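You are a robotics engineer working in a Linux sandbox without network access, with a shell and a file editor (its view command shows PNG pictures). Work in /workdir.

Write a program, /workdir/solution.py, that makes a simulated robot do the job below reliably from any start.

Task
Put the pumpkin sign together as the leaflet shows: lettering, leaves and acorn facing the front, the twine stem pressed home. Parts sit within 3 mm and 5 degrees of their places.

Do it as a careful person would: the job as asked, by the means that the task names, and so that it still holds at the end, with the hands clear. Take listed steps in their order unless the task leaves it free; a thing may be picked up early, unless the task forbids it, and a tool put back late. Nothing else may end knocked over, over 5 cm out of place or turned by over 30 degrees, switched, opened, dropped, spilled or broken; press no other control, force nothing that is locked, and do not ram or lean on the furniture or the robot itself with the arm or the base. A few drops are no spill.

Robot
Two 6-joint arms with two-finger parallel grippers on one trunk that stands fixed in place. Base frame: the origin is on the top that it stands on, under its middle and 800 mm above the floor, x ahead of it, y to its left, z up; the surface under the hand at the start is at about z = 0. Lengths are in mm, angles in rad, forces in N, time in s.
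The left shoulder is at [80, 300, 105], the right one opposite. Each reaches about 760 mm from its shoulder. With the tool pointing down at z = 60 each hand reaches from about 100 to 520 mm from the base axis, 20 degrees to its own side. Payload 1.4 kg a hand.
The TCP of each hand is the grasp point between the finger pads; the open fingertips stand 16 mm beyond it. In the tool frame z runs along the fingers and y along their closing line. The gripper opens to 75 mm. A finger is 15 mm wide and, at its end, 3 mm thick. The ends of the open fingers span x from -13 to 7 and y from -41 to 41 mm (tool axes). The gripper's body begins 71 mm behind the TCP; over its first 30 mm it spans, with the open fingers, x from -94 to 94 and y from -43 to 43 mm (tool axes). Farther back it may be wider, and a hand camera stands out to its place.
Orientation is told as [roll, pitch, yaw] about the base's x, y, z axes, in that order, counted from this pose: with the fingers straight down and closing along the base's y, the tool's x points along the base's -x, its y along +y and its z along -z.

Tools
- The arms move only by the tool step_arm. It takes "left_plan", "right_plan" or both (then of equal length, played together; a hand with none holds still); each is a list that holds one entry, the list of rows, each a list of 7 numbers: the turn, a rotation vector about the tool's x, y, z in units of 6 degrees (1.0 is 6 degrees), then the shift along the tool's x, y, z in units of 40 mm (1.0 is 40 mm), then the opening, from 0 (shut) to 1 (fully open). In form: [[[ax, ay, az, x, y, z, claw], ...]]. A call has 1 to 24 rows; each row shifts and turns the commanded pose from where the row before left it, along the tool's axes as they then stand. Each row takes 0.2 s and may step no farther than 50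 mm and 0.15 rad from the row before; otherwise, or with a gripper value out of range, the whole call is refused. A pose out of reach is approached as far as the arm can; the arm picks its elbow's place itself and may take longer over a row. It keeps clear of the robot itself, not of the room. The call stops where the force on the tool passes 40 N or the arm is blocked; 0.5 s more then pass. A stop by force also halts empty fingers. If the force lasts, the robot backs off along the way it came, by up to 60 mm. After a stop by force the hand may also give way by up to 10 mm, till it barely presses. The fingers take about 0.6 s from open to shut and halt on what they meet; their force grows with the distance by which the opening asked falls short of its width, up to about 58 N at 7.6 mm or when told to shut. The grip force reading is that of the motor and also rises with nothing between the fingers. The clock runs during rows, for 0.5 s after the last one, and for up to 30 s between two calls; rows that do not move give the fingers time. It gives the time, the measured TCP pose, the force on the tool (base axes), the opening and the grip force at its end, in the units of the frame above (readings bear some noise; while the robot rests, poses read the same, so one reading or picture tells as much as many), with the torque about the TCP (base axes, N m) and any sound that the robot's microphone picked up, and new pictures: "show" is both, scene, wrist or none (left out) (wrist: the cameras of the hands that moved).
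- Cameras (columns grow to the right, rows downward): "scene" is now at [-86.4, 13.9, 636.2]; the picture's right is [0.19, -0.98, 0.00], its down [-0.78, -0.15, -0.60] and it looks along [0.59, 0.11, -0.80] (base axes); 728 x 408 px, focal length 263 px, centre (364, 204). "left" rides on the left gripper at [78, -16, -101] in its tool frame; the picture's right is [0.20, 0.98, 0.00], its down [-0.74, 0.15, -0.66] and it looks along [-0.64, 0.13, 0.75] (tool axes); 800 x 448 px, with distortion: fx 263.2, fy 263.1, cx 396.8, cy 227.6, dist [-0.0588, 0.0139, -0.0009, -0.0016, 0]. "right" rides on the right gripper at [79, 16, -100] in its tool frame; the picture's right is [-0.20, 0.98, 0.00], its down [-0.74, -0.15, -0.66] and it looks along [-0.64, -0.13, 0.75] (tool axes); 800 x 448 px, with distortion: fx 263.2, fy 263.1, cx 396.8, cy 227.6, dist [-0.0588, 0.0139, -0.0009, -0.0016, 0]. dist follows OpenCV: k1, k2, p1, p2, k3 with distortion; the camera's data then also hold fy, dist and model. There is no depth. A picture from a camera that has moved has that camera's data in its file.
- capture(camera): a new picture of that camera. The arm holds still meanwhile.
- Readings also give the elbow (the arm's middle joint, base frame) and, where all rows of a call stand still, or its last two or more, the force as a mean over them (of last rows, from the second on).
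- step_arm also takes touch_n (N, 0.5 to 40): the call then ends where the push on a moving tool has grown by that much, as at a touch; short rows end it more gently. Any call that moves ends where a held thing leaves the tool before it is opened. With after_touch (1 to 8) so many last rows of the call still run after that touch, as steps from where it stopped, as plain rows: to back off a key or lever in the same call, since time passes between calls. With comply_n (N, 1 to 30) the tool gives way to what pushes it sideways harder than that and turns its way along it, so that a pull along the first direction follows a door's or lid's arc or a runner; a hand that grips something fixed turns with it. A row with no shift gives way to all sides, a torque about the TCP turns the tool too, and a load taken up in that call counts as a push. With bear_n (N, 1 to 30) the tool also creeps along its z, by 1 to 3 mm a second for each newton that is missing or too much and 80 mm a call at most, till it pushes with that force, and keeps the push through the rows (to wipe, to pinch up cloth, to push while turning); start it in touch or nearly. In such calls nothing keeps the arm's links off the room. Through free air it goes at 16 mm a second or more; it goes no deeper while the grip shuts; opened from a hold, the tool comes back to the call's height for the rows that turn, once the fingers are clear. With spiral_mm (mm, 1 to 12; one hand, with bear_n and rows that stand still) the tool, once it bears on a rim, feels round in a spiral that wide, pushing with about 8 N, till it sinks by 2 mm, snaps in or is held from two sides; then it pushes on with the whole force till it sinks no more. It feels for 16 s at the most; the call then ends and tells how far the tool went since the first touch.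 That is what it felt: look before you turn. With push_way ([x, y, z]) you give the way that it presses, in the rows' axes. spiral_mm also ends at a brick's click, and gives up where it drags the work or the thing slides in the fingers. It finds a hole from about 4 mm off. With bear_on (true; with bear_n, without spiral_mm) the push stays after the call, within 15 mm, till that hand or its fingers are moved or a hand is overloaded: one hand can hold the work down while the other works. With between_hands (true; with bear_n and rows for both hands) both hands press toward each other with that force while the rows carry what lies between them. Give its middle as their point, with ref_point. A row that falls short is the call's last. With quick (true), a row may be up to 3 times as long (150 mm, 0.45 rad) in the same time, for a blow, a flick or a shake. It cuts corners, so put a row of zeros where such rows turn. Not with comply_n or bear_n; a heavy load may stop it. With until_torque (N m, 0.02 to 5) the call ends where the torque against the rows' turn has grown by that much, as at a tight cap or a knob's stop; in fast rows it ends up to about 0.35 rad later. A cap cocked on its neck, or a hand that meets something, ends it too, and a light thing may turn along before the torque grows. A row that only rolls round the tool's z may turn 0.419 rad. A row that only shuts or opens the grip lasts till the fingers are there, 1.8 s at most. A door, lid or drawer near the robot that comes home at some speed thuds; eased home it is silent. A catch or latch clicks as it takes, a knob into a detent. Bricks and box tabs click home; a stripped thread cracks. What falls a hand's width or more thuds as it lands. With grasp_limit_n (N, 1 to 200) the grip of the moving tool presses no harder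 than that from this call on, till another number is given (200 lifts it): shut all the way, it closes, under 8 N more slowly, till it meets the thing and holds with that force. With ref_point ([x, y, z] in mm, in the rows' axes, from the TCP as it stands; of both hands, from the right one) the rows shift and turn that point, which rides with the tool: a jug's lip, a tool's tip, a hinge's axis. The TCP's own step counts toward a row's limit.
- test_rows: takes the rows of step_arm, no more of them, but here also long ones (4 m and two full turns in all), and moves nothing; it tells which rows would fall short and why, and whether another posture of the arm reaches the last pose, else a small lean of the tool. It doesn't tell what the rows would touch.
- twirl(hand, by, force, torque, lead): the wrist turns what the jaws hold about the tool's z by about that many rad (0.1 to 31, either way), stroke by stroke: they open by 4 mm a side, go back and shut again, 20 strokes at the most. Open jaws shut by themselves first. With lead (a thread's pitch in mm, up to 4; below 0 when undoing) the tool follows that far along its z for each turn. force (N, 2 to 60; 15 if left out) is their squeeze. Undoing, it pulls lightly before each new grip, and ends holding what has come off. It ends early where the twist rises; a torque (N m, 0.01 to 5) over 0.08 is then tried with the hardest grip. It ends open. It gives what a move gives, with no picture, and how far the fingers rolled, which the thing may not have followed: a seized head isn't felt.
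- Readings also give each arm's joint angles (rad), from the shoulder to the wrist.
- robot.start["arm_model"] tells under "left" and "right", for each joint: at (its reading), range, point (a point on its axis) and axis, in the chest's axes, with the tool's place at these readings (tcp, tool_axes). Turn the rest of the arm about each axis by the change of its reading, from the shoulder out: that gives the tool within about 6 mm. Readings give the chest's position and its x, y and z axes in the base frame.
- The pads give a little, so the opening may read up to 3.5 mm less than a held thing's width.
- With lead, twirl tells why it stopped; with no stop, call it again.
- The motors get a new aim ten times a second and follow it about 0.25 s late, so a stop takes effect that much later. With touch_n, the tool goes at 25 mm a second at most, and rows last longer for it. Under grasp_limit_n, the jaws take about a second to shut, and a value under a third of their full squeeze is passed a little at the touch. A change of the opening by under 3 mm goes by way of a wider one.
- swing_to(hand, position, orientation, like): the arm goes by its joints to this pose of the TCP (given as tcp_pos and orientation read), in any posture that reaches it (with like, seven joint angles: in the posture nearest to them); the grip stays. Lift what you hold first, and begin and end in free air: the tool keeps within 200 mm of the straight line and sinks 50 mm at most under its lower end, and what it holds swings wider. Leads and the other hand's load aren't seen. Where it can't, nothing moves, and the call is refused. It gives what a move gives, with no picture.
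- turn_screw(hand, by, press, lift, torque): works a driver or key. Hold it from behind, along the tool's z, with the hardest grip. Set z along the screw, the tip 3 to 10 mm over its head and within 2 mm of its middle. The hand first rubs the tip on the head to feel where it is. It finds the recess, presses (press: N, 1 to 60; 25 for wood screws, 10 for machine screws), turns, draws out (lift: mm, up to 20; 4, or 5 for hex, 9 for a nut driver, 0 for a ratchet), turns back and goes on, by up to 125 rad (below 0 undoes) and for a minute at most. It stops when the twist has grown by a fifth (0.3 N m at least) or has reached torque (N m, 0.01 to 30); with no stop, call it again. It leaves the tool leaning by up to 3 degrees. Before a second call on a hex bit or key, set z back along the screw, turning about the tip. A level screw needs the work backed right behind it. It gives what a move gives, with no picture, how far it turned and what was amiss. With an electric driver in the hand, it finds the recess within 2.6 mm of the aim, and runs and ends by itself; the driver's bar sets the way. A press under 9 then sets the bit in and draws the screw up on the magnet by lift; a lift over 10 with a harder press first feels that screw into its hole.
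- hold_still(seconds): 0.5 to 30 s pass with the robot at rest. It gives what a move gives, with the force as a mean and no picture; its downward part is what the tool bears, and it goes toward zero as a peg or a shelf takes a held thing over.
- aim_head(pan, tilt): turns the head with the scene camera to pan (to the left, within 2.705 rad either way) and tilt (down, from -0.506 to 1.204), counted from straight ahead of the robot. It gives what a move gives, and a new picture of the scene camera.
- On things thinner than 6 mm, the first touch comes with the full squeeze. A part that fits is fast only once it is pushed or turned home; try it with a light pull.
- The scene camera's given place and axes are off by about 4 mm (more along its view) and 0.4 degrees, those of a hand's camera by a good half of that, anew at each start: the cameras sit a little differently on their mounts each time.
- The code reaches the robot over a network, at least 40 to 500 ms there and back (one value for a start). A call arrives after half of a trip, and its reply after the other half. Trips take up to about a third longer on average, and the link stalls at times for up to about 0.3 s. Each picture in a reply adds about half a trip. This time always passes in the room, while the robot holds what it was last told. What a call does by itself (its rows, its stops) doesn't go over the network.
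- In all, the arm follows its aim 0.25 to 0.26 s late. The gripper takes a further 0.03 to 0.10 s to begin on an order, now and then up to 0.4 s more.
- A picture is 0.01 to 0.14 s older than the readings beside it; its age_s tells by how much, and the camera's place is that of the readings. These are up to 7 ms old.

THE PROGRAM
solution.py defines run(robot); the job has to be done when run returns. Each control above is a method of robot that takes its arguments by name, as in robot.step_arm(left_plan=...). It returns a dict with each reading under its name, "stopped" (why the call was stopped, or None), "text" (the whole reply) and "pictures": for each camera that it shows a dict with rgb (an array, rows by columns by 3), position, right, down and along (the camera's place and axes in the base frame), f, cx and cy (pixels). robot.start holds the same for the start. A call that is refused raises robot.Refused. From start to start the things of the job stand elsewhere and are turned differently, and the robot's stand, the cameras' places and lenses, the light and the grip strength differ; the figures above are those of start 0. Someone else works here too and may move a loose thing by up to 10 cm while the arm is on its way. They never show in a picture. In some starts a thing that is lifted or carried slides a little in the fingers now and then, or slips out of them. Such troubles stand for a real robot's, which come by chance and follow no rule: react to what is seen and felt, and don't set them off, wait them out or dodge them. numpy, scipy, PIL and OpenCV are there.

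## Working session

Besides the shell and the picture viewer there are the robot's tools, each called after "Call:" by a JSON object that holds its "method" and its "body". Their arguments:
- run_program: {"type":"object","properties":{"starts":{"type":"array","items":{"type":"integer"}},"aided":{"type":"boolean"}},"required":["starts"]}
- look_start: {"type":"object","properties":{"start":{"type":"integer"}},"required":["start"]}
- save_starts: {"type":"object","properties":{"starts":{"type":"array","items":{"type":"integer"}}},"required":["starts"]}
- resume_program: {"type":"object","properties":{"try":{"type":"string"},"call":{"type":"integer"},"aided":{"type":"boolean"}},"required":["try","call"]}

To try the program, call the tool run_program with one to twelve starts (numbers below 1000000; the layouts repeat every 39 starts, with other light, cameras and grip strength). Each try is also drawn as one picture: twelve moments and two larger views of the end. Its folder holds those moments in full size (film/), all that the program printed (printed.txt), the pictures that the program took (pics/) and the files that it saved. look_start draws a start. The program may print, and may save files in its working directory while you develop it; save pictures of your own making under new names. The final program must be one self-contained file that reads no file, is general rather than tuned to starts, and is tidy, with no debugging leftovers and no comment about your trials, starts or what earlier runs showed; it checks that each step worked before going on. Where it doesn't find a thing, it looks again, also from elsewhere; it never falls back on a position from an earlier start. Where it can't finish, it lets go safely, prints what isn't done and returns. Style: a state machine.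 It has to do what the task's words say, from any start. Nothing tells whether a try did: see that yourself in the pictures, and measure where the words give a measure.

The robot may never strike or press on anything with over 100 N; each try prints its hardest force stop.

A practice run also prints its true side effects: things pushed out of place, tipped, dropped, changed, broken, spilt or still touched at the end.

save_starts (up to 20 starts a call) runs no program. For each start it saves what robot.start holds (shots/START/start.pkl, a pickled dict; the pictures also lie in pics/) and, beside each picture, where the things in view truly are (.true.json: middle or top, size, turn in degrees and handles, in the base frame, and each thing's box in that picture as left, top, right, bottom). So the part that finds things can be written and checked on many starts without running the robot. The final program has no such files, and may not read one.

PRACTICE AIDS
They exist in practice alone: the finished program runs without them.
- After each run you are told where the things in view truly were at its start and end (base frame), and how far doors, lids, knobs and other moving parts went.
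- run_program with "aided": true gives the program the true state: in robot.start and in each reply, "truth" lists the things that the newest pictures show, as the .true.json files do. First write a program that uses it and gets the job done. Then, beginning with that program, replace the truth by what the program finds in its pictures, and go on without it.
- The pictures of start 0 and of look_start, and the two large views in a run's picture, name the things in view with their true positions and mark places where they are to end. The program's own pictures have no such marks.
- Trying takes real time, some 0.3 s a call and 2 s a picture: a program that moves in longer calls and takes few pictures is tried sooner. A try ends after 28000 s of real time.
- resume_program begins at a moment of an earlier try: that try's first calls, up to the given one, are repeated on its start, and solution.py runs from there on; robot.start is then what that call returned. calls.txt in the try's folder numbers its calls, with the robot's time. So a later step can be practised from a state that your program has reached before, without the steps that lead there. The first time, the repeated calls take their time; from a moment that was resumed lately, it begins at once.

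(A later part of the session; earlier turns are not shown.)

Call:
{"method": "run_program", "body": {"starts": [117,118,119,120,121,122,123,124,125,126,128,132]}}

```text
start 117: the program ran to its end; ended at 738 s after 443 calls; force stops 0; side effects: none; picture: runs/023_start117/film.png
truly, at the start (base frame, mm): slotted sign foot middle [329.0, -88.0, 16.0], turned 90.0 degrees; pumpkin-shaped sign board middle [287.0, 143.0, 87.0], turned -72.0 degrees; acorn spray middle [206.0, -184.0, 13.0], turned 64.0 degrees; leaf spray middle [236.0, -309.0, 51.0], turned -108.0 degrees; twine stem middle [358.0, -292.0, 39.0], turned -18.0 degrees; mini pumpkin middle [280.0, 395.0, 36.0], turned -5.0 degrees; sign trimmings board middle [293.0, -328.0, 13.0], turned -108.0 degrees; mini pumpkin middle [217.0, 380.0, 36.0], turned 118.0 degrees; mini pumpkin middle [427.0, 380.0, 36.0], turned -47.0 degrees; tall foam gourd middle [270.0, 467.0, 75.0], turned -76.0 degrees; sign rest middle [287.0, 145.0, 14.0], turned -72.0 degrees; wooden crate middle [250.0, 460.0, 55.0], turned 0.0 degrees; mini pumpkin middle [490.0, 395.0, 36.0], turned 141.0 degrees; wooden crate middle [460.0, 460.0, 55.0], turned 0.0 degrees; fabric maple leaf middle [352.0, -502.0, 0.0], its own corners [[369.0, -542.0, 0.0], [373.0, -464.0, 0.0], [329.0, -458.0, 0.0], [324.0, -543.0, 0.0]], 100% lying open; sign leaflet middle [538.0, -82.0, 133.0], turned -90.0 degrees
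truly, at the end (base frame, mm): slotted sign foot middle [173.0, 0.0, 16.0], turned 90.0 degrees; pumpkin-shaped sign board middle [173.0, 1.0, 92.0], turned -90.0 degrees; acorn spray middle [165.0, 56.0, 198.0], turned -90.0 degrees; leaf spray middle [173.0, -55.0, 198.0], turned -90.0 degrees; twine stem middle [173.0, 1.0, 178.0], turned -7.0 degrees; tall foam gourd middle [270.0, 467.0, 75.0], turned -76.0 degrees; wooden crate middle [250.0, 460.0, 55.0], turned 0.0 degrees; mini pumpkin middle [217.0, 380.0, 36.0], turned 118.0 degrees; mini pumpkin middle [280.0, 395.0, 36.0], turned -5.0 degrees; sign trimmings board middle [293.0, -328.0, 13.0], turned -108.0 degrees; fabric maple leaf middle [215.0, -513.0, 0.0], its own corners [[256.0, -499.0, 0.0], [178.0, -489.0, 0.0], [169.0, -533.0, 0.0], [254.0, -544.0, 0.0]], 100% lying open; fabric maple leaf middle [352.0, -502.0, 0.0], its own corners [[369.0, -542.0, 0.0], [373.0, -464.0, 0.0], [329.0, -458.0, 0.0], [324.0, -543.0, 0.0]], 100% lying open; tall foam gourd middle [440.0, 542.0, 76.0], turned 39.0 degrees; tall foam gourd middle [480.0, 467.0, 75.0], turned 134.0 degrees; fabric maple leaf middle [282.0, -601.0, 0.0], its own corners [[284.0, -645.0, 0.0], [316.0, -572.0, 0.0], [276.0, -551.0, 0.0], [242.0, -630.0, 0.0]], 100% lying open; wooden crate middle [460.0, 460.0, 55.0], turned 0.0 degrees
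truly, parts that move: middle bench drawer slides from 0 (shut) to 360 (open) mm: 0 at the start, 0 to 0 on the way, 0 at the end; lantern door turns from 0 (shut) to 120 (open) degrees: 0 at the start, 0 to 0 on the way, 0 at the end
The sign is put together.
real 1394 cpu 138 {'aim_head': 2, 'step_arm': 630, 'hold_still': 142, 'capture': 309}

start 118: the program ran to its end; ended at 1014 s after 529 calls; force stops 0; side effects: none; picture: runs/023_start118/film.png
truly, at the start (base frame, mm): slotted sign foot middle [261.0, -110.0, 16.0], turned -165.0 degrees; pumpkin-shaped sign board middle [352.0, 117.0, 87.0], turned -118.0 degrees; acorn spray middle [459.0, -180.0, 11.0], turned 61.0 degrees; leaf spray middle [254.0, -368.0, 51.0], turned -80.0 degrees; twine stem middle [352.0, -295.0, 39.0], turned 10.0 degrees; mini pumpkin middle [330.0, 345.0, 36.0], turned -5.0 degrees; mini pumpkin middle [477.0, 330.0, 36.0], turned -47.0 degrees; sign trimmings board middle [313.0, -358.0, 13.0], turned -80.0 degrees; tall foam gourd middle [320.0, 417.0, 75.0], turned -76.0 degrees; mini pumpkin middle [267.0, 330.0, 36.0], turned 118.0 degrees; wooden crate middle [300.0, 410.0, 55.0], turned 0.0 degrees; mini pumpkin middle [540.0, 345.0, 36.0], turned 141.0 degrees; wooden crate middle [510.0, 410.0, 55.0], turned 0.0 degrees; tall foam gourd middle [530.0, 417.0, 75.0], turned 134.0 degrees; sign rest middle [352.0, 117.0, 14.0], turned -118.0 degrees; tall foam gourd middle [490.0, 492.0, 76.0], turned 39.0 degrees
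truly, at the end (base frame, mm): slotted sign foot middle [186.0, -1.0, 16.0], turned -89.0 degrees; pumpkin-shaped sign board middle [186.0, -1.0, 92.0], turned -89.0 degrees; acorn spray middle [178.0, 55.0, 198.0], turned -90.0 degrees; leaf spray middle [186.0, -56.0, 198.0], turned -90.0 degrees; twine stem middle [186.0, -1.0, 178.0], turned 125.0 degrees; tall foam gourd middle [320.0, 417.0, 75.0], turned -76.0 degrees; wooden crate middle [300.0, 410.0, 55.0], turned 0.0 degrees; mini pumpkin middle [267.0, 330.0, 36.0], turned 118.0 degrees; mini pumpkin middle [330.0, 345.0, 36.0], turned -5.0 degrees; sign trimmings board middle [313.0, -358.0, 13.0], turned -80.0 degrees; fabric maple leaf middle [265.0, -563.0, 0.0], its own corners [[306.0, -549.0, 0.0], [228.0, -539.0, 0.0], [219.0, -583.0, 0.0], [304.0, -594.0, 0.0]], 100% lying open; tall foam gourd middle [490.0, 492.0, 76.0], turned 39.0 degrees; mini pumpkin middle [477.0, 330.0, 36.0], turned -47.0 degrees; tall foam gourd middle [530.0, 417.0, 75.0], turned 134.0 degrees; fabric maple leaf middle [402.0, -552.0, 0.0], its own corners [[419.0, -592.0, 0.0], [423.0, -514.0, 0.0], [379.0, -508.0, 0.0], [374.0, -593.0, 0.0]], 100% lying open; wooden crate middle [510.0, 410.0, 55.0], turned 0.0 degrees
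truly, parts that move: lantern door turns from 0 (shut) to 120 (open) degrees: 0 at the start, 0 to 0 on the way, 0 at the end; middle bench drawer slides from 0 (shut) to 360 (open) mm: 0 at the start, 0 to 0 on the way, 0 at the end
The sign is put together.
real 1687 cpu 144 {'aim_head': 2, 'step_arm': 837, 'hold_still': 171, 'capture': 361}

start 119: the program ran to its end; ended at 1000 s after 563 calls; force stops 0; side effects: none; picture: runs/023_start119/film.png
truly, at the start (base frame, mm): slotted sign foot middle [356.0, -35.0, 16.0], turned -179.0 degrees; pumpkin-shaped sign board middle [362.0, 156.0, 87.0], turned -103.0 degrees; acorn spray middle [325.0, -112.0, 11.0], turned 157.0 degrees; leaf spray middle [245.0, -261.0, 51.0], turned -92.0 degrees; twine stem middle [443.0, -198.0, 10.0], turned 88.0 degrees; sign trimmings board middle [305.0, -264.0, 13.0], turned -92.0 degrees; mini pumpkin middle [330.0, 395.0, 36.0], turned -5.0 degrees; mini pumpkin middle [267.0, 380.0, 36.0], turned 118.0 degrees; sign rest middle [362.0, 156.0, 14.0], turned -103.0 degrees; mini pumpkin middle [540.0, 395.0, 36.0], turned 141.0 degrees; tall foam gourd middle [320.0, 467.0, 75.0], turned -76.0 degrees; wooden crate middle [300.0, 460.0, 55.0], turned 0.0 degrees; wooden crate middle [510.0, 460.0, 55.0], turned 0.0 degrees; tall foam gourd middle [530.0, 467.0, 75.0], turned 134.0 degrees; fabric maple leaf middle [402.0, -502.0, 0.0], its own corners [[419.0, -542.0, 0.0], [423.0, -464.0, 0.0], [379.0, -458.0, 0.0], [374.0, -543.0, 0.0]], 100% lying open; tall foam gourd middle [490.0, 542.0, 76.0], turned 39.0 degrees
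truly, at the end (base frame, mm): slotted sign foot middle [180.0, -4.0, 16.0], turned -90.0 degrees; pumpkin-shaped sign board middle [180.0, -4.0, 92.0], turned -90.0 degrees; acorn spray middle [172.0, 52.0, 198.0], turned -90.0 degrees; leaf spray middle [180.0, -60.0, 198.0], turned -90.0 degrees; twine stem middle [180.0, -4.0, 178.0], turned 106.0 degrees; tall foam gourd middle [320.0, 467.0, 75.0], turned -76.0 degrees; wooden crate middle [300.0, 460.0, 55.0], turned 0.0 degrees; mini pumpkin middle [267.0, 380.0, 36.0], turned 118.0 degrees; mini pumpkin middle [330.0, 395.0, 36.0], turned -5.0 degrees; fabric maple leaf middle [265.0, -513.0, 0.0], its own corners [[306.0, -499.0, 0.0], [228.0, -489.0, 0.0], [219.0, -533.0, 0.0], [304.0, -544.0, 0.0]], 100% lying open; sign trimmings board middle [305.0, -264.0, 13.0], turned -92.0 degrees; fabric maple leaf middle [402.0, -502.0, 0.0], its own corners [[419.0, -542.0, 0.0], [423.0, -464.0, 0.0], [379.0, -458.0, 0.0], [374.0, -543.0, 0.0]], 100% lying open; tall foam gourd middle [490.0, 542.0, 76.0], turned 39.0 degrees; fabric maple leaf middle [332.0, -601.0, 0.0], its own corners [[334.0, -645.0, 0.0], [366.0, -572.0, 0.0], [326.0, -551.0, 0.0], [292.0, -630.0, 0.0]], 100% lying open; tall foam gourd middle [530.0, 467.0, 75.0], turned 134.0 degrees; wooden crate middle [510.0, 460.0, 55.0], turned 0.0 degrees
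truly, parts that move: middle bench drawer slides from 0 (shut) to 360 (open) mm: 0 at the start, 0 to 0 on the way, 0 at the end; lantern door turns from 0 (shut) to 120 (open) degrees: 0 at the start, 0 to 0 on the way, 0 at the end
The sign is put together.
real 1784 cpu 229 {'aim_head': 2, 'step_arm': 847, 'hold_still': 159, 'capture': 328}

start 120: the program ran to its end; ended at 743 s after 461 calls; force stops 0; side effects: none; picture: runs/023_start120/film.png
truly, at the start (base frame, mm): slotted sign foot middle [286.0, -89.0, 16.0], turned -102.0 degrees; pumpkin-shaped sign board middle [318.0, 147.0, 87.0], turned -126.0 degrees; acorn spray middle [481.0, -320.0, 13.0], turned -58.0 degrees; leaf spray middle [277.0, -301.0, 51.0], turned -104.0 degrees; twine stem middle [425.0, -202.0, 10.0], turned 164.0 degrees; sign trimmings board middle [335.0, -315.0, 13.0], turned -104.0 degrees; mini pumpkin middle [330.0, 395.0, 36.0], turned -5.0 degrees; mini pumpkin middle [267.0, 380.0, 36.0], turned 118.0 degrees; tall foam gourd middle [320.0, 467.0, 75.0], turned -76.0 degrees; mini pumpkin middle [540.0, 395.0, 36.0], turned 141.0 degrees; sign rest middle [318.0, 147.0, 14.0], turned -126.0 degrees; wooden crate middle [300.0, 460.0, 55.0], turned 0.0 degrees; wooden crate middle [510.0, 460.0, 55.0], turned 0.0 degrees; tall foam gourd middle [530.0, 467.0, 75.0], turned 134.0 degrees; fabric maple leaf middle [402.0, -502.0, 0.0], its own corners [[419.0, -542.0, 0.0], [423.0, -464.0, 0.0], [379.0, -458.0, 0.0], [374.0, -543.0, 0.0]], 100% lying open; tall foam gourd middle [490.0, 542.0, 76.0], turned 39.0 degrees
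truly, at the end (base frame, mm): slotted sign foot middle [142.0, -2.0, 16.0], turned -90.0 degrees; pumpkin-shaped sign board middle [142.0, -2.0, 92.0], turned -90.0 degrees; acorn spray middle [134.0, 53.0, 198.0], turned -90.0 degrees; leaf spray middle [142.0, -58.0, 198.0], turned -90.0 degrees; twine stem middle [142.0, -2.0, 178.0], turned -161.0 degrees; tall foam gourd middle [320.0, 467.0, 75.0], turned -76.0 degrees; wooden crate middle [300.0, 460.0, 55.0], turned 0.0 degrees; mini pumpkin middle [267.0, 380.0, 36.0], turned 118.0 degrees; mini pumpkin middle [330.0, 395.0, 36.0], turned -5.0 degrees; fabric maple leaf middle [265.0, -513.0, 0.0], its own corners [[306.0, -499.0, 0.0], [228.0, -489.0, 0.0], [219.0, -533.0, 0.0], [304.0, -544.0, 0.0]], 100% lying open; sign trimmings board middle [335.0, -315.0, 13.0], turned -104.0 degrees; fabric maple leaf middle [402.0, -502.0, 0.0], its own corners [[419.0, -542.0, 0.0], [423.0, -464.0, 0.0], [379.0, -458.0, 0.0], [374.0, -543.0, 0.0]], 100% lying open; fabric maple leaf middle [332.0, -601.0, 0.0], its own corners [[334.0, -645.0, 0.0], [366.0, -572.0, 0.0], [326.0, -551.0, 0.0], [292.0, -630.0, 0.0]], 100% lying open; tall foam gourd middle [490.0, 542.0, 76.0], turned 39.0 degrees; wooden crate middle [510.0, 460.0, 55.0], turned 0.0 degrees; tall foam gourd middle [530.0, 467.0, 75.0], turned 134.0 degrees
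truly, parts that move: lantern door turns from 0 (shut) to 120 (open) degrees: 0 at the start, 0 to 0 on the way, 0 at the end; middle bench drawer slides from 0 (shut) to 360 (open) mm: 0 at the start, 0 to 0 on the way, 0 at the end
The sign is put together.
real 1460 cpu 160 {'aim_head': 2, 'step_arm': 652, 'hold_still': 138, 'capture': 301}

start 121: the program ran to its end; ended at 713 s after 498 calls; force stops 0; side effects: none; picture: runs/023_start121/film.png
truly, at the start (base frame, mm): slotted sign foot middle [378.0, 12.0, 16.0], turned 66.0 degrees; pumpkin-shaped sign board middle [374.0, 244.0, 87.0], turned -97.0 degrees; acorn spray middle [154.0, -121.0, 16.0], turned -72.0 degrees; leaf spray middle [295.0, -261.0, 51.0], turned -80.0 degrees; twine stem middle [394.0, -188.0, 39.0], turned 10.0 degrees; sign trimmings board middle [354.0, -251.0, 13.0], turned -80.0 degrees; mini pumpkin middle [267.0, 480.0, 36.0], turned 118.0 degrees; fabric maple leaf middle [402.0, -402.0, 0.0], its own corners [[419.0, -442.0, 0.0], [423.0, -364.0, 0.0], [379.0, -358.0, 0.0], [374.0, -443.0, 0.0]], 100% lying open; mini pumpkin middle [330.0, 495.0, 36.0], turned -5.0 degrees; sign rest middle [374.0, 244.0, 14.0], turned -97.0 degrees; wooden crate middle [300.0, 560.0, 55.0], turned 0.0 degrees; tall foam gourd middle [320.0, 567.0, 75.0], turned -76.0 degrees; fabric maple leaf middle [265.0, -413.0, 0.0], its own corners [[306.0, -399.0, 0.0], [228.0, -389.0, 0.0], [219.0, -433.0, 0.0], [304.0, -444.0, 0.0]], 100% lying open; fabric maple leaf middle [517.0, -435.0, 0.0], its own corners [[538.0, -474.0, 0.0], [535.0, -395.0, 0.0], [490.0, -394.0, 0.0], [493.0, -479.0, 0.0]], 100% lying open; mini pumpkin middle [477.0, 480.0, 36.0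], turned -47.0 degrees; fabric maple leaf middle [332.0, -501.0, 0.0], its own corners [[334.0, -545.0, 0.0], [366.0, -472.0, 0.0], [326.0, -451.0, 0.0], [292.0, -530.0, 0.0]], 100% lying open
truly, at the end (base frame, mm): slotted sign foot middle [242.0, -5.0, 16.0], turned -90.0 degrees; pumpkin-shaped sign board middle [242.0, -5.0, 92.0], turned -90.0 degrees; acorn spray middle [234.0, 51.0, 198.0], turned -89.0 degrees; leaf spray middle [243.0, -61.0, 198.0], turned -90.0 degrees; twine stem middle [242.0, -5.0, 178.0], turned -37.0 degrees; mini pumpkin middle [267.0, 480.0, 36.0], turned 118.0 degrees; tall foam gourd middle [320.0, 567.0, 75.0], turned -76.0 degrees; mini pumpkin middle [330.0, 495.0, 36.0], turned -5.0 degrees; wooden crate middle [300.0, 560.0, 55.0], turned 0.0 degrees; fabric maple leaf middle [265.0, -413.0, 0.0], its own corners [[306.0, -399.0, 0.0], [228.0, -389.0, 0.0], [219.0, -433.0, 0.0], [304.0, -444.0, 0.0]], 100% lying open; fabric maple leaf middle [332.0, -501.0, 0.0], its own corners [[334.0, -545.0, 0.0], [366.0, -472.0, 0.0], [326.0, -451.0, 0.0], [292.0, -530.0, 0.0]], 100% lying open; fabric maple leaf middle [402.0, -402.0, 0.0], its own corners [[419.0, -442.0, 0.0], [423.0, -364.0, 0.0], [379.0, -358.0, 0.0], [374.0, -443.0, 0.0]], 100% lying open; sign trimmings board middle [354.0, -251.0, 13.0], turned -80.0 degrees; sign rest middle [374.0, 245.0, 14.0], turned -97.0 degrees; fabric maple leaf middle [259.0, -608.0, 0.0], its own corners [[302.0, -609.0, 0.0], [233.0, -572.0, 0.0], [209.0, -610.0, 0.0], [285.0, -650.0, 0.0]], 100% lying open; fabric maple leaf middle [447.0, -537.0, 0.0], its own corners [[452.0, -581.0, 0.0], [479.0, -507.0, 0.0], [438.0, -488.0, 0.0], [408.0, -568.0, 0.0]], 100% lying open
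truly, parts that move: lantern door turns from 0 (shut) to 120 (open) degrees: 0 at the start, 0 to 0 on the way, 0 at the end; middle bench drawer slides from 0 (shut) to 360 (open) mm: 0 at the start, 0 to 0 on the way, 0 at the end; right bench drawer slides from 0 (shut) to 360 (open) mm: 0 at the start, 0 to 0 on the way, 0 at the end
The sign is put together.
real 1381 cpu 144 {'aim_head': 2, 'step_arm': 645, 'hold_still': 122, 'capture': 276}

start 122: the program ran to its end; ended at 1036 s after 579 calls; force stops 0; side effects: none; picture: runs/023_start122/film.png
truly, at the start (base frame, mm): slotted sign foot middle [349.0, -81.0, 16.0], turned 171.0 degrees; pumpkin-shaped sign board middle [326.0, 174.0, 87.0], turned -105.0 degrees; acorn spray middle [307.0, -171.0, 11.0], turned 173.0 degrees; leaf spray middle [278.0, -308.0, 51.0], turned -101.0 degrees; twine stem middle [429.0, -199.0, 11.0], turned 169.0 degrees; sign trimmings board middle [337.0, -320.0, 13.0], turned -101.0 degrees; mini pumpkin middle [330.0, 395.0, 36.0], turned -5.0 degrees; sign rest middle [326.0, 174.0, 14.0], turned -105.0 degrees; mini pumpkin middle [267.0, 380.0, 36.0], turned 118.0 degrees; mini pumpkin middle [540.0, 395.0, 36.0], turned 141.0 degrees; tall foam gourd middle [320.0, 467.0, 75.0], turned -76.0 degrees; wooden crate middle [300.0, 460.0, 55.0], turned 0.0 degrees; wooden crate middle [510.0, 460.0, 55.0], turned 0.0 degrees; tall foam gourd middle [530.0, 467.0, 75.0], turned 134.0 degrees; fabric maple leaf middle [402.0, -502.0, 0.0], its own corners [[419.0, -542.0, 0.0], [423.0, -464.0, 0.0], [379.0, -458.0, 0.0], [374.0, -543.0, 0.0]], 100% lying open; tall foam gourd middle [490.0, 542.0, 76.0], turned 39.0 degrees
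truly, at the end (base frame, mm): slotted sign foot middle [169.0, 3.0, 16.0], turned -90.0 degrees; pumpkin-shaped sign board middle [169.0, 3.0, 92.0], turned -89.0 degrees; acorn spray middle [161.0, 59.0, 198.0], turned -89.0 degrees; leaf spray middle [170.0, -53.0, 198.0], turned -89.0 degrees; twine stem middle [169.0, 3.0, 178.0], turned 168.0 degrees; tall foam gourd middle [320.0, 467.0, 75.0], turned -76.0 degrees; wooden crate middle [300.0, 460.0, 55.0], turned 0.0 degrees; mini pumpkin middle [267.0, 380.0, 36.0], turned 118.0 degrees; mini pumpkin middle [330.0, 395.0, 36.0], turned -5.0 degrees; sign trimmings board middle [337.0, -320.0, 13.0], turned -101.0 degrees; fabric maple leaf middle [265.0, -513.0, 0.0], its own corners [[306.0, -499.0, 0.0], [228.0, -489.0, 0.0], [219.0, -533.0, 0.0], [304.0, -544.0, 0.0]], 100% lying open; fabric maple leaf middle [402.0, -502.0, 0.0], its own corners [[419.0, -542.0, 0.0], [423.0, -464.0, 0.0], [379.0, -458.0, 0.0], [374.0, -543.0, 0.0]], 100% lying open; fabric maple leaf middle [332.0, -601.0, 0.0], its own corners [[334.0, -645.0, 0.0], [366.0, -572.0, 0.0], [326.0, -551.0, 0.0], [292.0, -630.0, 0.0]], 100% lying open; tall foam gourd middle [490.0, 542.0, 76.0], turned 39.0 degrees; sign rest middle [326.0, 174.0, 14.0], turned -105.0 degrees; wooden crate middle [510.0, 460.0, 55.0], turned 0.0 degrees
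truly, parts that move: middle bench drawer slides from 0 (shut) to 360 (open) mm: 0 at the start, 0 to 0 on the way, 0 at the end; lantern door turns from 0 (shut) to 120 (open) degrees: 0 at the start, 0 to 0 on the way, 0 at the end
not to be seen: acorn spray
The sign is put together.
real 1935 cpu 336 {'aim_head': 2, 'step_arm': 883, 'hold_still': 151, 'capture': 296, 'swing_to': 16}

start 123: the program ran to its end; ended at 1212 s after 655 calls; force stops 0; side effects: none; picture: runs/023_start123/film.png
truly, at the start (base frame, mm): slotted sign foot middle [212.0, -158.0, 16.0], turned -117.0 degrees; pumpkin-shaped sign board middle [282.0, 69.0, 87.0], turned -96.0 degrees; acorn spray middle [368.0, -228.0, 11.0], turned 61.0 degrees; leaf spray middle [234.0, -390.0, 51.0], turned -82.0 degrees; twine stem middle [391.0, -248.0, 10.0], turned -42.0 degrees; mini pumpkin middle [427.0, 330.0, 36.0], turned -47.0 degrees; mini pumpkin middle [490.0, 345.0, 36.0], turned 141.0 degrees; wooden crate middle [460.0, 410.0, 55.0], turned 0.0 degrees; mini pumpkin middle [280.0, 345.0, 36.0], turned -5.0 degrees; tall foam gourd middle [480.0, 417.0, 75.0], turned 134.0 degrees; sign trimmings board middle [293.0, -381.0, 13.0], turned -82.0 degrees; tall foam gourd middle [270.0, 417.0, 75.0], turned -76.0 degrees; sign leaflet middle [520.0, -136.0, 133.0], turned -89.0 degrees; wooden crate middle [250.0, 410.0, 55.0], turned 0.0 degrees; mini pumpkin middle [217.0, 330.0, 36.0], turned 118.0 degrees; tall foam gourd middle [440.0, 492.0, 76.0], turned 39.0 degrees
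truly, at the end (base frame, mm): slotted sign foot middle [142.0, 1.0, 16.0], turned -90.0 degrees; pumpkin-shaped sign board middle [142.0, 1.0, 92.0], turned -90.0 degrees; acorn spray middle [134.0, 56.0, 198.0], turned -90.0 degrees; leaf spray middle [141.0, -55.0, 198.0], turned -90.0 degrees; twine stem middle [142.0, 1.0, 178.0], turned -108.0 degrees; tall foam gourd middle [270.0, 417.0, 75.0], turned -76.0 degrees; wooden crate middle [250.0, 410.0, 55.0], turned 0.0 degrees; mini pumpkin middle [217.0, 330.0, 36.0], turned 118.0 degrees; mini pumpkin middle [280.0, 345.0, 36.0], turned -5.0 degrees; sign trimmings board middle [294.0, -381.0, 13.0], turned -82.0 degrees; fabric maple leaf middle [215.0, -563.0, 0.0], its own corners [[256.0, -549.0, 0.0], [178.0, -539.0, 0.0], [169.0, -583.0, 0.0], [254.0, -594.0, 0.0]], 100% lying open; tall foam gourd middle [440.0, 492.0, 76.0], turned 39.0 degrees; fabric maple leaf middle [352.0, -552.0, 0.0], its own corners [[369.0, -592.0, 0.0], [373.0, -514.0, 0.0], [329.0, -508.0, 0.0], [324.0, -593.0, 0.0]], 100% lying open; tall foam gourd middle [480.0, 417.0, 75.0], turned 134.0 degrees; mini pumpkin middle [427.0, 330.0, 36.0], turned -47.0 degrees; wooden crate middle [460.0, 410.0, 55.0], turned 0.0 degrees
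truly, parts that move: lantern door turns from 0 (shut) to 120 (open) degrees: 0 at the start, 0 to 0 on the way, 0 at the end
the right arm was stopped: stopped in row 12 (right hand): the held thing left the tool; the commanded pose is now the measured one
The sign is put together.
real 1975 cpu 233 {'aim_head': 2, 'step_arm': 960, 'hold_still': 180, 'capture': 370, 'swing_to': 3}

start 124: the program ran to its end; ended at 981 s after 579 calls; force stops 0; side effects: none; picture: runs/023_start124/film.png
truly, at the start (base frame, mm): slotted sign foot middle [387.0, -182.0, 16.0], turned -60.0 degrees; pumpkin-shaped sign board middle [339.0, 61.0, 87.0], turned -91.0 degrees; acorn spray middle [293.0, -549.0, 16.0], turned 71.0 degrees; leaf spray middle [292.0, -380.0, 51.0], turned -92.0 degrees; twine stem middle [404.0, -330.0, 39.0], turned -2.0 degrees; mini pumpkin middle [330.0, 295.0, 36.0], turned -5.0 degrees; mini pumpkin middle [477.0, 280.0, 36.0], turned -47.0 degrees; tall foam gourd middle [320.0, 367.0, 75.0], turned -76.0 degrees; wooden crate middle [300.0, 360.0, 55.0], turned 0.0 degrees; sign trimmings board middle [352.0, -383.0, 13.0], turned -92.0 degrees; wooden crate middle [510.0, 360.0, 55.0], turned 0.0 degrees; mini pumpkin middle [267.0, 280.0, 36.0], turned 118.0 degrees; tall foam gourd middle [530.0, 367.0, 75.0], turned 134.0 degrees; mini pumpkin middle [540.0, 295.0, 36.0], turned 141.0 degrees; tall foam gourd middle [490.0, 442.0, 76.0], turned 39.0 degrees; sign leaflet middle [587.0, -169.0, 133.0], turned -90.0 degrees
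truly, at the end (base frame, mm): slotted sign foot middle [212.0, 1.0, 16.0], turned 90.0 degrees; pumpkin-shaped sign board middle [212.0, 0.0, 92.0], turned -90.0 degrees; acorn spray middle [204.0, 56.0, 198.0], turned -91.0 degrees; leaf spray middle [212.0, -55.0, 198.0], turned -90.0 degrees; twine stem middle [212.0, 0.0, 178.0], turned 123.0 degrees; tall foam gourd middle [320.0, 367.0, 75.0], turned -76.0 degrees; wooden crate middle [300.0, 360.0, 55.0], turned 0.0 degrees; mini pumpkin middle [267.0, 280.0, 36.0], turned 118.0 degrees; mini pumpkin middle [330.0, 295.0, 36.0], turned -5.0 degrees; sign trimmings board middle [352.0, -383.0, 13.0], turned -92.0 degrees; tall foam gourd middle [490.0, 442.0, 76.0], turned 39.0 degrees; fabric maple leaf middle [265.0, -613.0, 0.0], its own corners [[306.0, -599.0, 0.0], [228.0, -589.0, 0.0], [219.0, -633.0, 0.0], [304.0, -644.0, 0.0]], 100% lying open; tall foam gourd middle [530.0, 367.0, 75.0], turned 134.0 degrees; wooden crate middle [510.0, 360.0, 55.0], turned 0.0 degrees; mini pumpkin middle [477.0, 280.0, 36.0], turned -47.0 degrees; fabric maple leaf middle [402.0, -602.0, 0.0], its own corners [[419.0, -642.0, 0.0], [423.0, -564.0, 0.0], [379.0, -558.0, 0.0], [374.0, -643.0, 0.0]], 100% lying open
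truly, parts that move: middle bench drawer slides from 0 (shut) to 360 (open) mm: 0 at the start, 0 to 0 on the way, 0 at the end; right bench drawer slides from 0 (shut) to 360 (open) mm: 0 at the start, 0 to 0 on the way, 0 at the end; lantern door turns from 0 (shut) to 120 (open) degrees: 0 at the start, 0 to 0 on the way, 0 at the end
the left arm finds no free way
The sign is put together.
real 1704 cpu 151 {'aim_head': 2, 'step_arm': 845, 'hold_still': 161, 'capture': 349, 'swing_to': 3}

start 125: the program ran to its end; ended at 877 s after 611 calls; force stops 0; side effects: none; picture: runs/023_start125/film.png
truly, at the start (base frame, mm): slotted sign foot middle [206.0, -10.0, 16.0], turned 177.0 degrees; pumpkin-shaped sign board middle [322.0, 208.0, 87.0], turned -116.0 degrees; acorn spray middle [314.0, -357.0, 16.0], turned 1.0 degrees; leaf spray middle [281.0, -229.0, 51.0], turned -66.0 degrees; twine stem middle [450.0, -79.0, 10.0], turned -77.0 degrees; sign trimmings board middle [336.0, -205.0, 13.0], turned -66.0 degrees; fabric maple leaf middle [402.0, -402.0, 0.0], its own corners [[419.0, -442.0, 0.0], [423.0, -364.0, 0.0], [379.0, -358.0, 0.0], [374.0, -443.0, 0.0]], 100% lying open; sign rest middle [322.0, 209.0, 14.0], turned -116.0 degrees; fabric maple leaf middle [265.0, -413.0, 0.0], its own corners [[306.0, -399.0, 0.0], [228.0, -389.0, 0.0], [219.0, -433.0, 0.0], [304.0, -444.0, 0.0]], 100% lying open; fabric maple leaf middle [517.0, -435.0, 0.0], its own corners [[538.0, -474.0, 0.0], [535.0, -395.0, 0.0], [490.0, -394.0, 0.0], [493.0, -479.0, 0.0]], 100% lying open; fabric maple leaf middle [332.0, -501.0, 0.0], its own corners [[334.0, -545.0, 0.0], [366.0, -472.0, 0.0], [326.0, -451.0, 0.0], [292.0, -530.0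, 0.0]], 100% lying open; mini pumpkin middle [540.0, 495.0, 36.0], turned 141.0 degrees; large pine cone middle [625.0, -384.0, 31.0], turned 0.0 degrees; fabric maple leaf middle [447.0, -537.0, 0.0], its own corners [[452.0, -581.0, 0.0], [479.0, -507.0, 0.0], [438.0, -488.0, 0.0], [408.0, -568.0, 0.0]], 100% lying open; tall foam gourd middle [320.0, 567.0, 75.0], turned -76.0 degrees; wooden crate middle [300.0, 560.0, 55.0], turned 0.0 degrees
truly, at the end (base frame, mm): slotted sign foot middle [222.0, 0.0, 16.0], turned 90.0 degrees; pumpkin-shaped sign board middle [222.0, 0.0, 92.0], turned -90.0 degrees; acorn spray middle [214.0, 56.0, 198.0], turned -90.0 degrees; leaf spray middle [222.0, -56.0, 198.0], turned -90.0 degrees; twine stem middle [222.0, 0.0, 178.0], turned -12.0 degrees; mini pumpkin middle [267.0, 480.0, 36.0], turned 118.0 degrees; tall foam gourd middle [320.0, 567.0, 75.0], turned -76.0 degrees; mini pumpkin middle [330.0, 495.0, 36.0], turned -5.0 degrees; fabric maple leaf middle [265.0, -413.0, 0.0], its own corners [[306.0, -399.0, 0.0], [228.0, -389.0, 0.0], [219.0, -433.0, 0.0], [304.0, -444.0, 0.0]], 100% lying open; wooden crate middle [300.0, 560.0, 55.0], turned 0.0 degrees; fabric maple leaf middle [332.0, -501.0, 0.0], its own corners [[334.0, -545.0, 0.0], [366.0, -472.0, 0.0], [326.0, -451.0, 0.0], [292.0, -530.0, 0.0]], 100% lying open; fabric maple leaf middle [402.0, -402.0, 0.0], its own corners [[419.0, -442.0, 0.0], [423.0, -364.0, 0.0], [379.0, -358.0, 0.0], [374.0, -443.0, 0.0]], 100% lying open; fabric maple leaf middle [259.0, -608.0, 0.0], its own corners [[302.0, -609.0, 0.0], [233.0, -572.0, 0.0], [209.0, -610.0, 0.0], [285.0, -650.0, 0.0]], 100% lying open; sign rest middle [322.0, 209.0, 14.0], turned -116.0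 degrees; sign trimmings board middle [336.0, -205.0, 13.0], turned -66.0 degrees; fabric maple leaf middle [447.0, -537.0, 0.0], its own corners [[452.0, -581.0, 0.0], [479.0, -507.0, 0.0], [438.0, -488.0, 0.0], [408.0, -568.0, 0.0]], 100% lying open
truly, parts that move: middle bench drawer slides from 0 (shut) to 360 (open) mm: 0 at the start, 0 to 0 on the way, 0 at the end; lantern door turns from 0 (shut) to 120 (open) degrees: 0 at the start, 0 to 0 on the way, 0 at the end
The sign is put together.
real 1644 cpu 153 {'aim_head': 2, 'step_arm': 775, 'hold_still': 158, 'capture': 355}

start 126: the program ran to its end; ended at 742 s after 482 calls; force stops 0; side effects: none; picture: runs/023_start126/film.png
truly, at the start (base frame, mm): slotted sign foot middle [264.0, -189.0, 16.0], turned 112.0 degrees; pumpkin-shaped sign board middle [251.0, 67.0, 87.0], turned -87.0 degrees; acorn spray middle [372.0, -509.0, 16.0], turned 99.0 degrees; leaf spray middle [220.0, -399.0, 51.0], turned -89.0 degrees; twine stem middle [350.0, -255.0, 11.0], turned -174.0 degrees; mini pumpkin middle [427.0, 280.0, 36.0], turned -47.0 degrees; wooden crate middle [460.0, 360.0, 55.0], turned 0.0 degrees; tall foam gourd middle [480.0, 367.0, 75.0], turned 134.0 degrees; mini pumpkin middle [490.0, 295.0, 36.0], turned 141.0 degrees; mini pumpkin middle [280.0, 295.0, 36.0], turned -5.0 degrees; tall foam gourd middle [270.0, 367.0, 75.0], turned -76.0 degrees; tall foam gourd middle [440.0, 442.0, 76.0], turned 38.0 degrees; fabric maple leaf middle [215.0, -613.0, 0.0], its own corners [[256.0, -599.0, 0.0], [178.0, -589.0, 0.0], [169.0, -633.0, 0.0], [254.0, -644.0, 0.0]], 100% lying open; wooden crate middle [250.0, 360.0, 55.0], turned 0.0 degrees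; mini pumpkin middle [217.0, 280.0, 36.0], turned 118.0 degrees; sign trimmings board middle [280.0, -398.0, 13.0], turned -89.0 degrees
truly, at the end (base frame, mm): slotted sign foot middle [131.0, -3.0, 16.0], turned 90.0 degrees; pumpkin-shaped sign board middle [131.0, -4.0, 92.0], turned -90.0 degrees; acorn spray middle [123.0, 52.0, 198.0], turned -91.0 degrees; leaf spray middle [131.0, -59.0, 198.0], turned -91.0 degrees; twine stem middle [131.0, -4.0, 178.0], turned 119.0 degrees; tall foam gourd middle [270.0, 367.0, 75.0], turned -76.0 degrees; wooden crate middle [250.0, 360.0, 55.0], turned 0.0 degrees; mini pumpkin middle [280.0, 295.0, 36.0], turned -5.0 degrees; mini pumpkin middle [217.0, 280.0, 36.0], turned 118.0 degrees; sign trimmings board middle [280.0, -398.0, 13.0], turned -89.0 degrees; tall foam gourd middle [440.0, 442.0, 76.0], turned 38.0 degrees; tall foam gourd middle [480.0, 367.0, 75.0], turned 134.0 degrees; wooden crate middle [460.0, 360.0, 55.0], turned 0.0 degrees; fabric maple leaf middle [215.0, -613.0, 0.0], its own corners [[256.0, -599.0, 0.0], [178.0, -589.0, 0.0], [169.0, -633.0, 0.0], [254.0, -644.0, 0.0]], 100% lying open; fabric maple leaf middle [352.0, -602.0, 0.0], its own corners [[369.0, -642.0, 0.0], [373.0, -564.0, 0.0], [329.0, -558.0, 0.0], [324.0, -643.0, 0.0]], 100% lying open; mini pumpkin middle [490.0, 295.0, 36.0], turned 141.0 degrees
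truly, parts that move: lantern door turns from 0 (shut) to 120 (open) degrees: 0 at the start, 0 to 0 on the way, 0 at the end
The sign is put together.
real 1434 cpu 138 {'aim_head': 2, 'step_arm': 697, 'hold_still': 126, 'capture': 280}

start 128: the program ran to its end; ended at 718 s after 493 calls; force stops 0; side effects: none; picture: runs/023_start128/film.png
truly, at the start (base frame, mm): slotted sign foot middle [289.0, -39.0, 16.0], turned -174.0 degrees; pumpkin-shaped sign board middle [302.0, 206.0, 87.0], turned -121.0 degrees; acorn spray middle [261.0, -108.0, 14.0], turned 179.0 degrees; leaf spray middle [290.0, -309.0, 51.0], turned -84.0 degrees; twine stem middle [394.0, -242.0, 39.0], turned 6.0 degrees; sign trimmings board middle [350.0, -303.0, 13.0], turned -84.0 degrees; sign rest middle [302.0, 206.0, 14.0], turned -121.0 degrees; mini pumpkin middle [330.0, 445.0, 36.0], turned -5.0 degrees; fabric maple leaf middle [402.0, -452.0, 0.0], its own corners [[419.0, -492.0, 0.0], [423.0, -414.0, 0.0], [379.0, -408.0, 0.0], [374.0, -493.0, 0.0]], 100% lying open; mini pumpkin middle [267.0, 430.0, 36.0], turned 118.0 degrees; tall foam gourd middle [320.0, 517.0, 75.0], turned -76.0 degrees; wooden crate middle [300.0, 510.0, 55.0], turned 0.0 degrees; fabric maple leaf middle [265.0, -463.0, 0.0], its own corners [[306.0, -449.0, 0.0], [228.0, -439.0, 0.0], [219.0, -483.0, 0.0], [304.0, -494.0, 0.0]], 100% lying open; wooden crate middle [510.0, 510.0, 55.0], turned 0.0 degrees; fabric maple leaf middle [517.0, -485.0, 0.0], its own corners [[538.0, -524.0, 0.0], [535.0, -445.0, 0.0], [490.0, -444.0, 0.0], [493.0, -529.0, 0.0]], 100% lying open; tall foam gourd middle [530.0, 517.0, 75.0], turned 134.0 degrees
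truly, at the end (base frame, mm): slotted sign foot middle [163.0, -4.0, 16.0], turned 90.0 degrees; pumpkin-shaped sign board middle [163.0, -4.0, 92.0], turned -90.0 degrees; acorn spray middle [155.0, 51.0, 198.0], turned -90.0 degrees; leaf spray middle [163.0, -60.0, 198.0], turned -91.0 degrees; twine stem middle [163.0, -4.0, 178.0], turned 104.0 degrees; tall foam gourd middle [320.0, 517.0, 75.0], turned -76.0 degrees; mini pumpkin middle [267.0, 430.0, 36.0], turned 118.0 degrees; wooden crate middle [300.0, 510.0, 55.0], turned 0.0 degrees; mini pumpkin middle [330.0, 445.0, 36.0], turned -5.0 degrees; fabric maple leaf middle [265.0, -463.0, 0.0], its own corners [[306.0, -449.0, 0.0], [228.0, -439.0, 0.0], [219.0, -483.0, 0.0], [304.0, -494.0, 0.0]], 100% lying open; sign trimmings board middle [350.0, -302.0, 13.0], turned -84.0 degrees; fabric maple leaf middle [332.0, -551.0, 0.0], its own corners [[334.0, -595.0, 0.0], [366.0, -522.0, 0.0], [326.0, -501.0, 0.0], [292.0, -580.0, 0.0]], 100% lying open; fabric maple leaf middle [402.0, -452.0, 0.0], its own corners [[419.0, -492.0, 0.0], [423.0, -414.0, 0.0], [379.0, -408.0, 0.0], [374.0, -493.0, 0.0]], 100% lying open; sign rest middle [302.0, 207.0, 14.0], turned -121.0 degrees; mini pumpkin middle [477.0, 430.0, 36.0], turned -47.0 degrees; fabric maple leaf middle [259.0, -658.0, 0.0], its own corners [[302.0, -659.0, 0.0], [233.0, -622.0, 0.0], [209.0, -660.0, 0.0], [285.0, -700.0, 0.0]], 100% lying open
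truly, parts that move: middle bench drawer slides from 0 (shut) to 360 (open) mm: 0 at the start, 0 to 0 on the way, 0 at the end; lantern door turns from 0 (shut) to 120 (open) degrees: 0 at the start, 0 to 0 on the way, 0 at the end; right bench drawer slides from 0 (shut) to 360 (open) mm: 0 at the start, 0 to 0 on the way, 0 at the end
The sign is put together.
real 1350 cpu 141 {'aim_head': 2, 'step_arm': 610, 'hold_still': 114, 'capture': 287}

start 132: the program ran to its end; ended at 803 s after 520 calls; force stops 0; side effects: none; picture: runs/023_start132/film.png
truly, at the start (base frame, mm): slotted sign foot middle [235.0, 8.0, 16.0], turned 178.0 degrees; pumpkin-shaped sign board middle [317.0, 234.0, 87.0], turned -103.0 degrees; acorn spray middle [238.0, -121.0, 16.0], turned 34.0 degrees; leaf spray middle [274.0, -253.0, 51.0], turned -94.0 degrees; twine stem middle [497.0, -205.0, 10.0], turned -95.0 degrees; sign trimmings board middle [334.0, -258.0, 13.0], turned -94.0 degrees; sign rest middle [317.0, 234.0, 14.0], turned -103.0 degrees; mini pumpkin middle [330.0, 445.0, 36.0], turned -5.0 degrees; fabric maple leaf middle [402.0, -452.0, 0.0], its own corners [[419.0, -492.0, 0.0], [423.0, -414.0, 0.0], [379.0, -408.0, 0.0], [374.0, -493.0, 0.0]], 100% lying open; mini pumpkin middle [267.0, 430.0, 36.0], turned 118.0 degrees; mini pumpkin middle [540.0, 445.0, 36.0], turned 141.0 degrees; tall foam gourd middle [320.0, 517.0, 75.0], turned -76.0 degrees; fabric maple leaf middle [265.0, -463.0, 0.0], its own corners [[306.0, -449.0, 0.0], [228.0, -439.0, 0.0], [219.0, -483.0, 0.0], [304.0, -494.0, 0.0]], 100% lying open; wooden crate middle [300.0, 510.0, 55.0], turned 0.0 degrees; fabric maple leaf middle [517.0, -485.0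, 0.0], its own corners [[538.0, -524.0, 0.0], [535.0, -445.0, 0.0], [490.0, -444.0, 0.0], [493.0, -529.0, 0.0]], 100% lying open; wooden crate middle [510.0, 510.0, 55.0], turned 0.0 degrees
truly, at the end (base frame, mm): slotted sign foot middle [223.0, 15.0, 16.0], turned 90.0 degrees; pumpkin-shaped sign board middle [223.0, 15.0, 92.0], turned -90.0 degrees; acorn spray middle [215.0, 70.0, 198.0], turned -90.0 degrees; leaf spray middle [222.0, -41.0, 198.0], turned -89.0 degrees; twine stem middle [223.0, 15.0, 178.0], turned -97.0 degrees; tall foam gourd middle [320.0, 517.0, 75.0], turned -76.0 degrees; mini pumpkin middle [267.0, 430.0, 36.0], turned 118.0 degrees; wooden crate middle [300.0, 510.0, 55.0], turned 0.0 degrees; mini pumpkin middle [330.0, 445.0, 36.0], turned -5.0 degrees; fabric maple leaf middle [265.0, -463.0, 0.0], its own corners [[306.0, -449.0, 0.0], [228.0, -439.0, 0.0], [219.0, -483.0, 0.0], [304.0, -494.0, 0.0]], 100% lying open; sign rest middle [317.0, 234.0, 14.0], turned -103.0 degrees; fabric maple leaf middle [332.0, -551.0, 0.0], its own corners [[334.0, -595.0, 0.0], [366.0, -522.0, 0.0], [326.0, -501.0, 0.0], [292.0, -580.0, 0.0]], 100% lying open; sign trimmings board middle [334.0, -258.0, 13.0], turned -94.0 degrees; fabric maple leaf middle [402.0, -452.0, 0.0], its own corners [[419.0, -492.0, 0.0], [423.0, -414.0, 0.0], [379.0, -408.0, 0.0], [374.0, -493.0, 0.0]], 100% lying open; tall foam gourd middle [490.0, 592.0, 76.0], turned 39.0 degrees; wooden crate middle [510.0, 510.0, 55.0], turned 0.0 degrees
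truly, parts that move: middle bench drawer slides from 0 (shut) to 360 (open) mm: 0 at the start, 0 to 0 on the way, 0 at the end; lantern door turns from 0 (shut) to 120 (open) degrees: 0 at the start, 0 to 0 on the way, 0 at the end
the leaf spray is not to be seen in the hand
The sign is put together.
real 1459 cpu 141 {'aim_head': 2, 'step_arm': 691, 'hold_still': 133, 'capture': 303, 'swing_to': 4}
```

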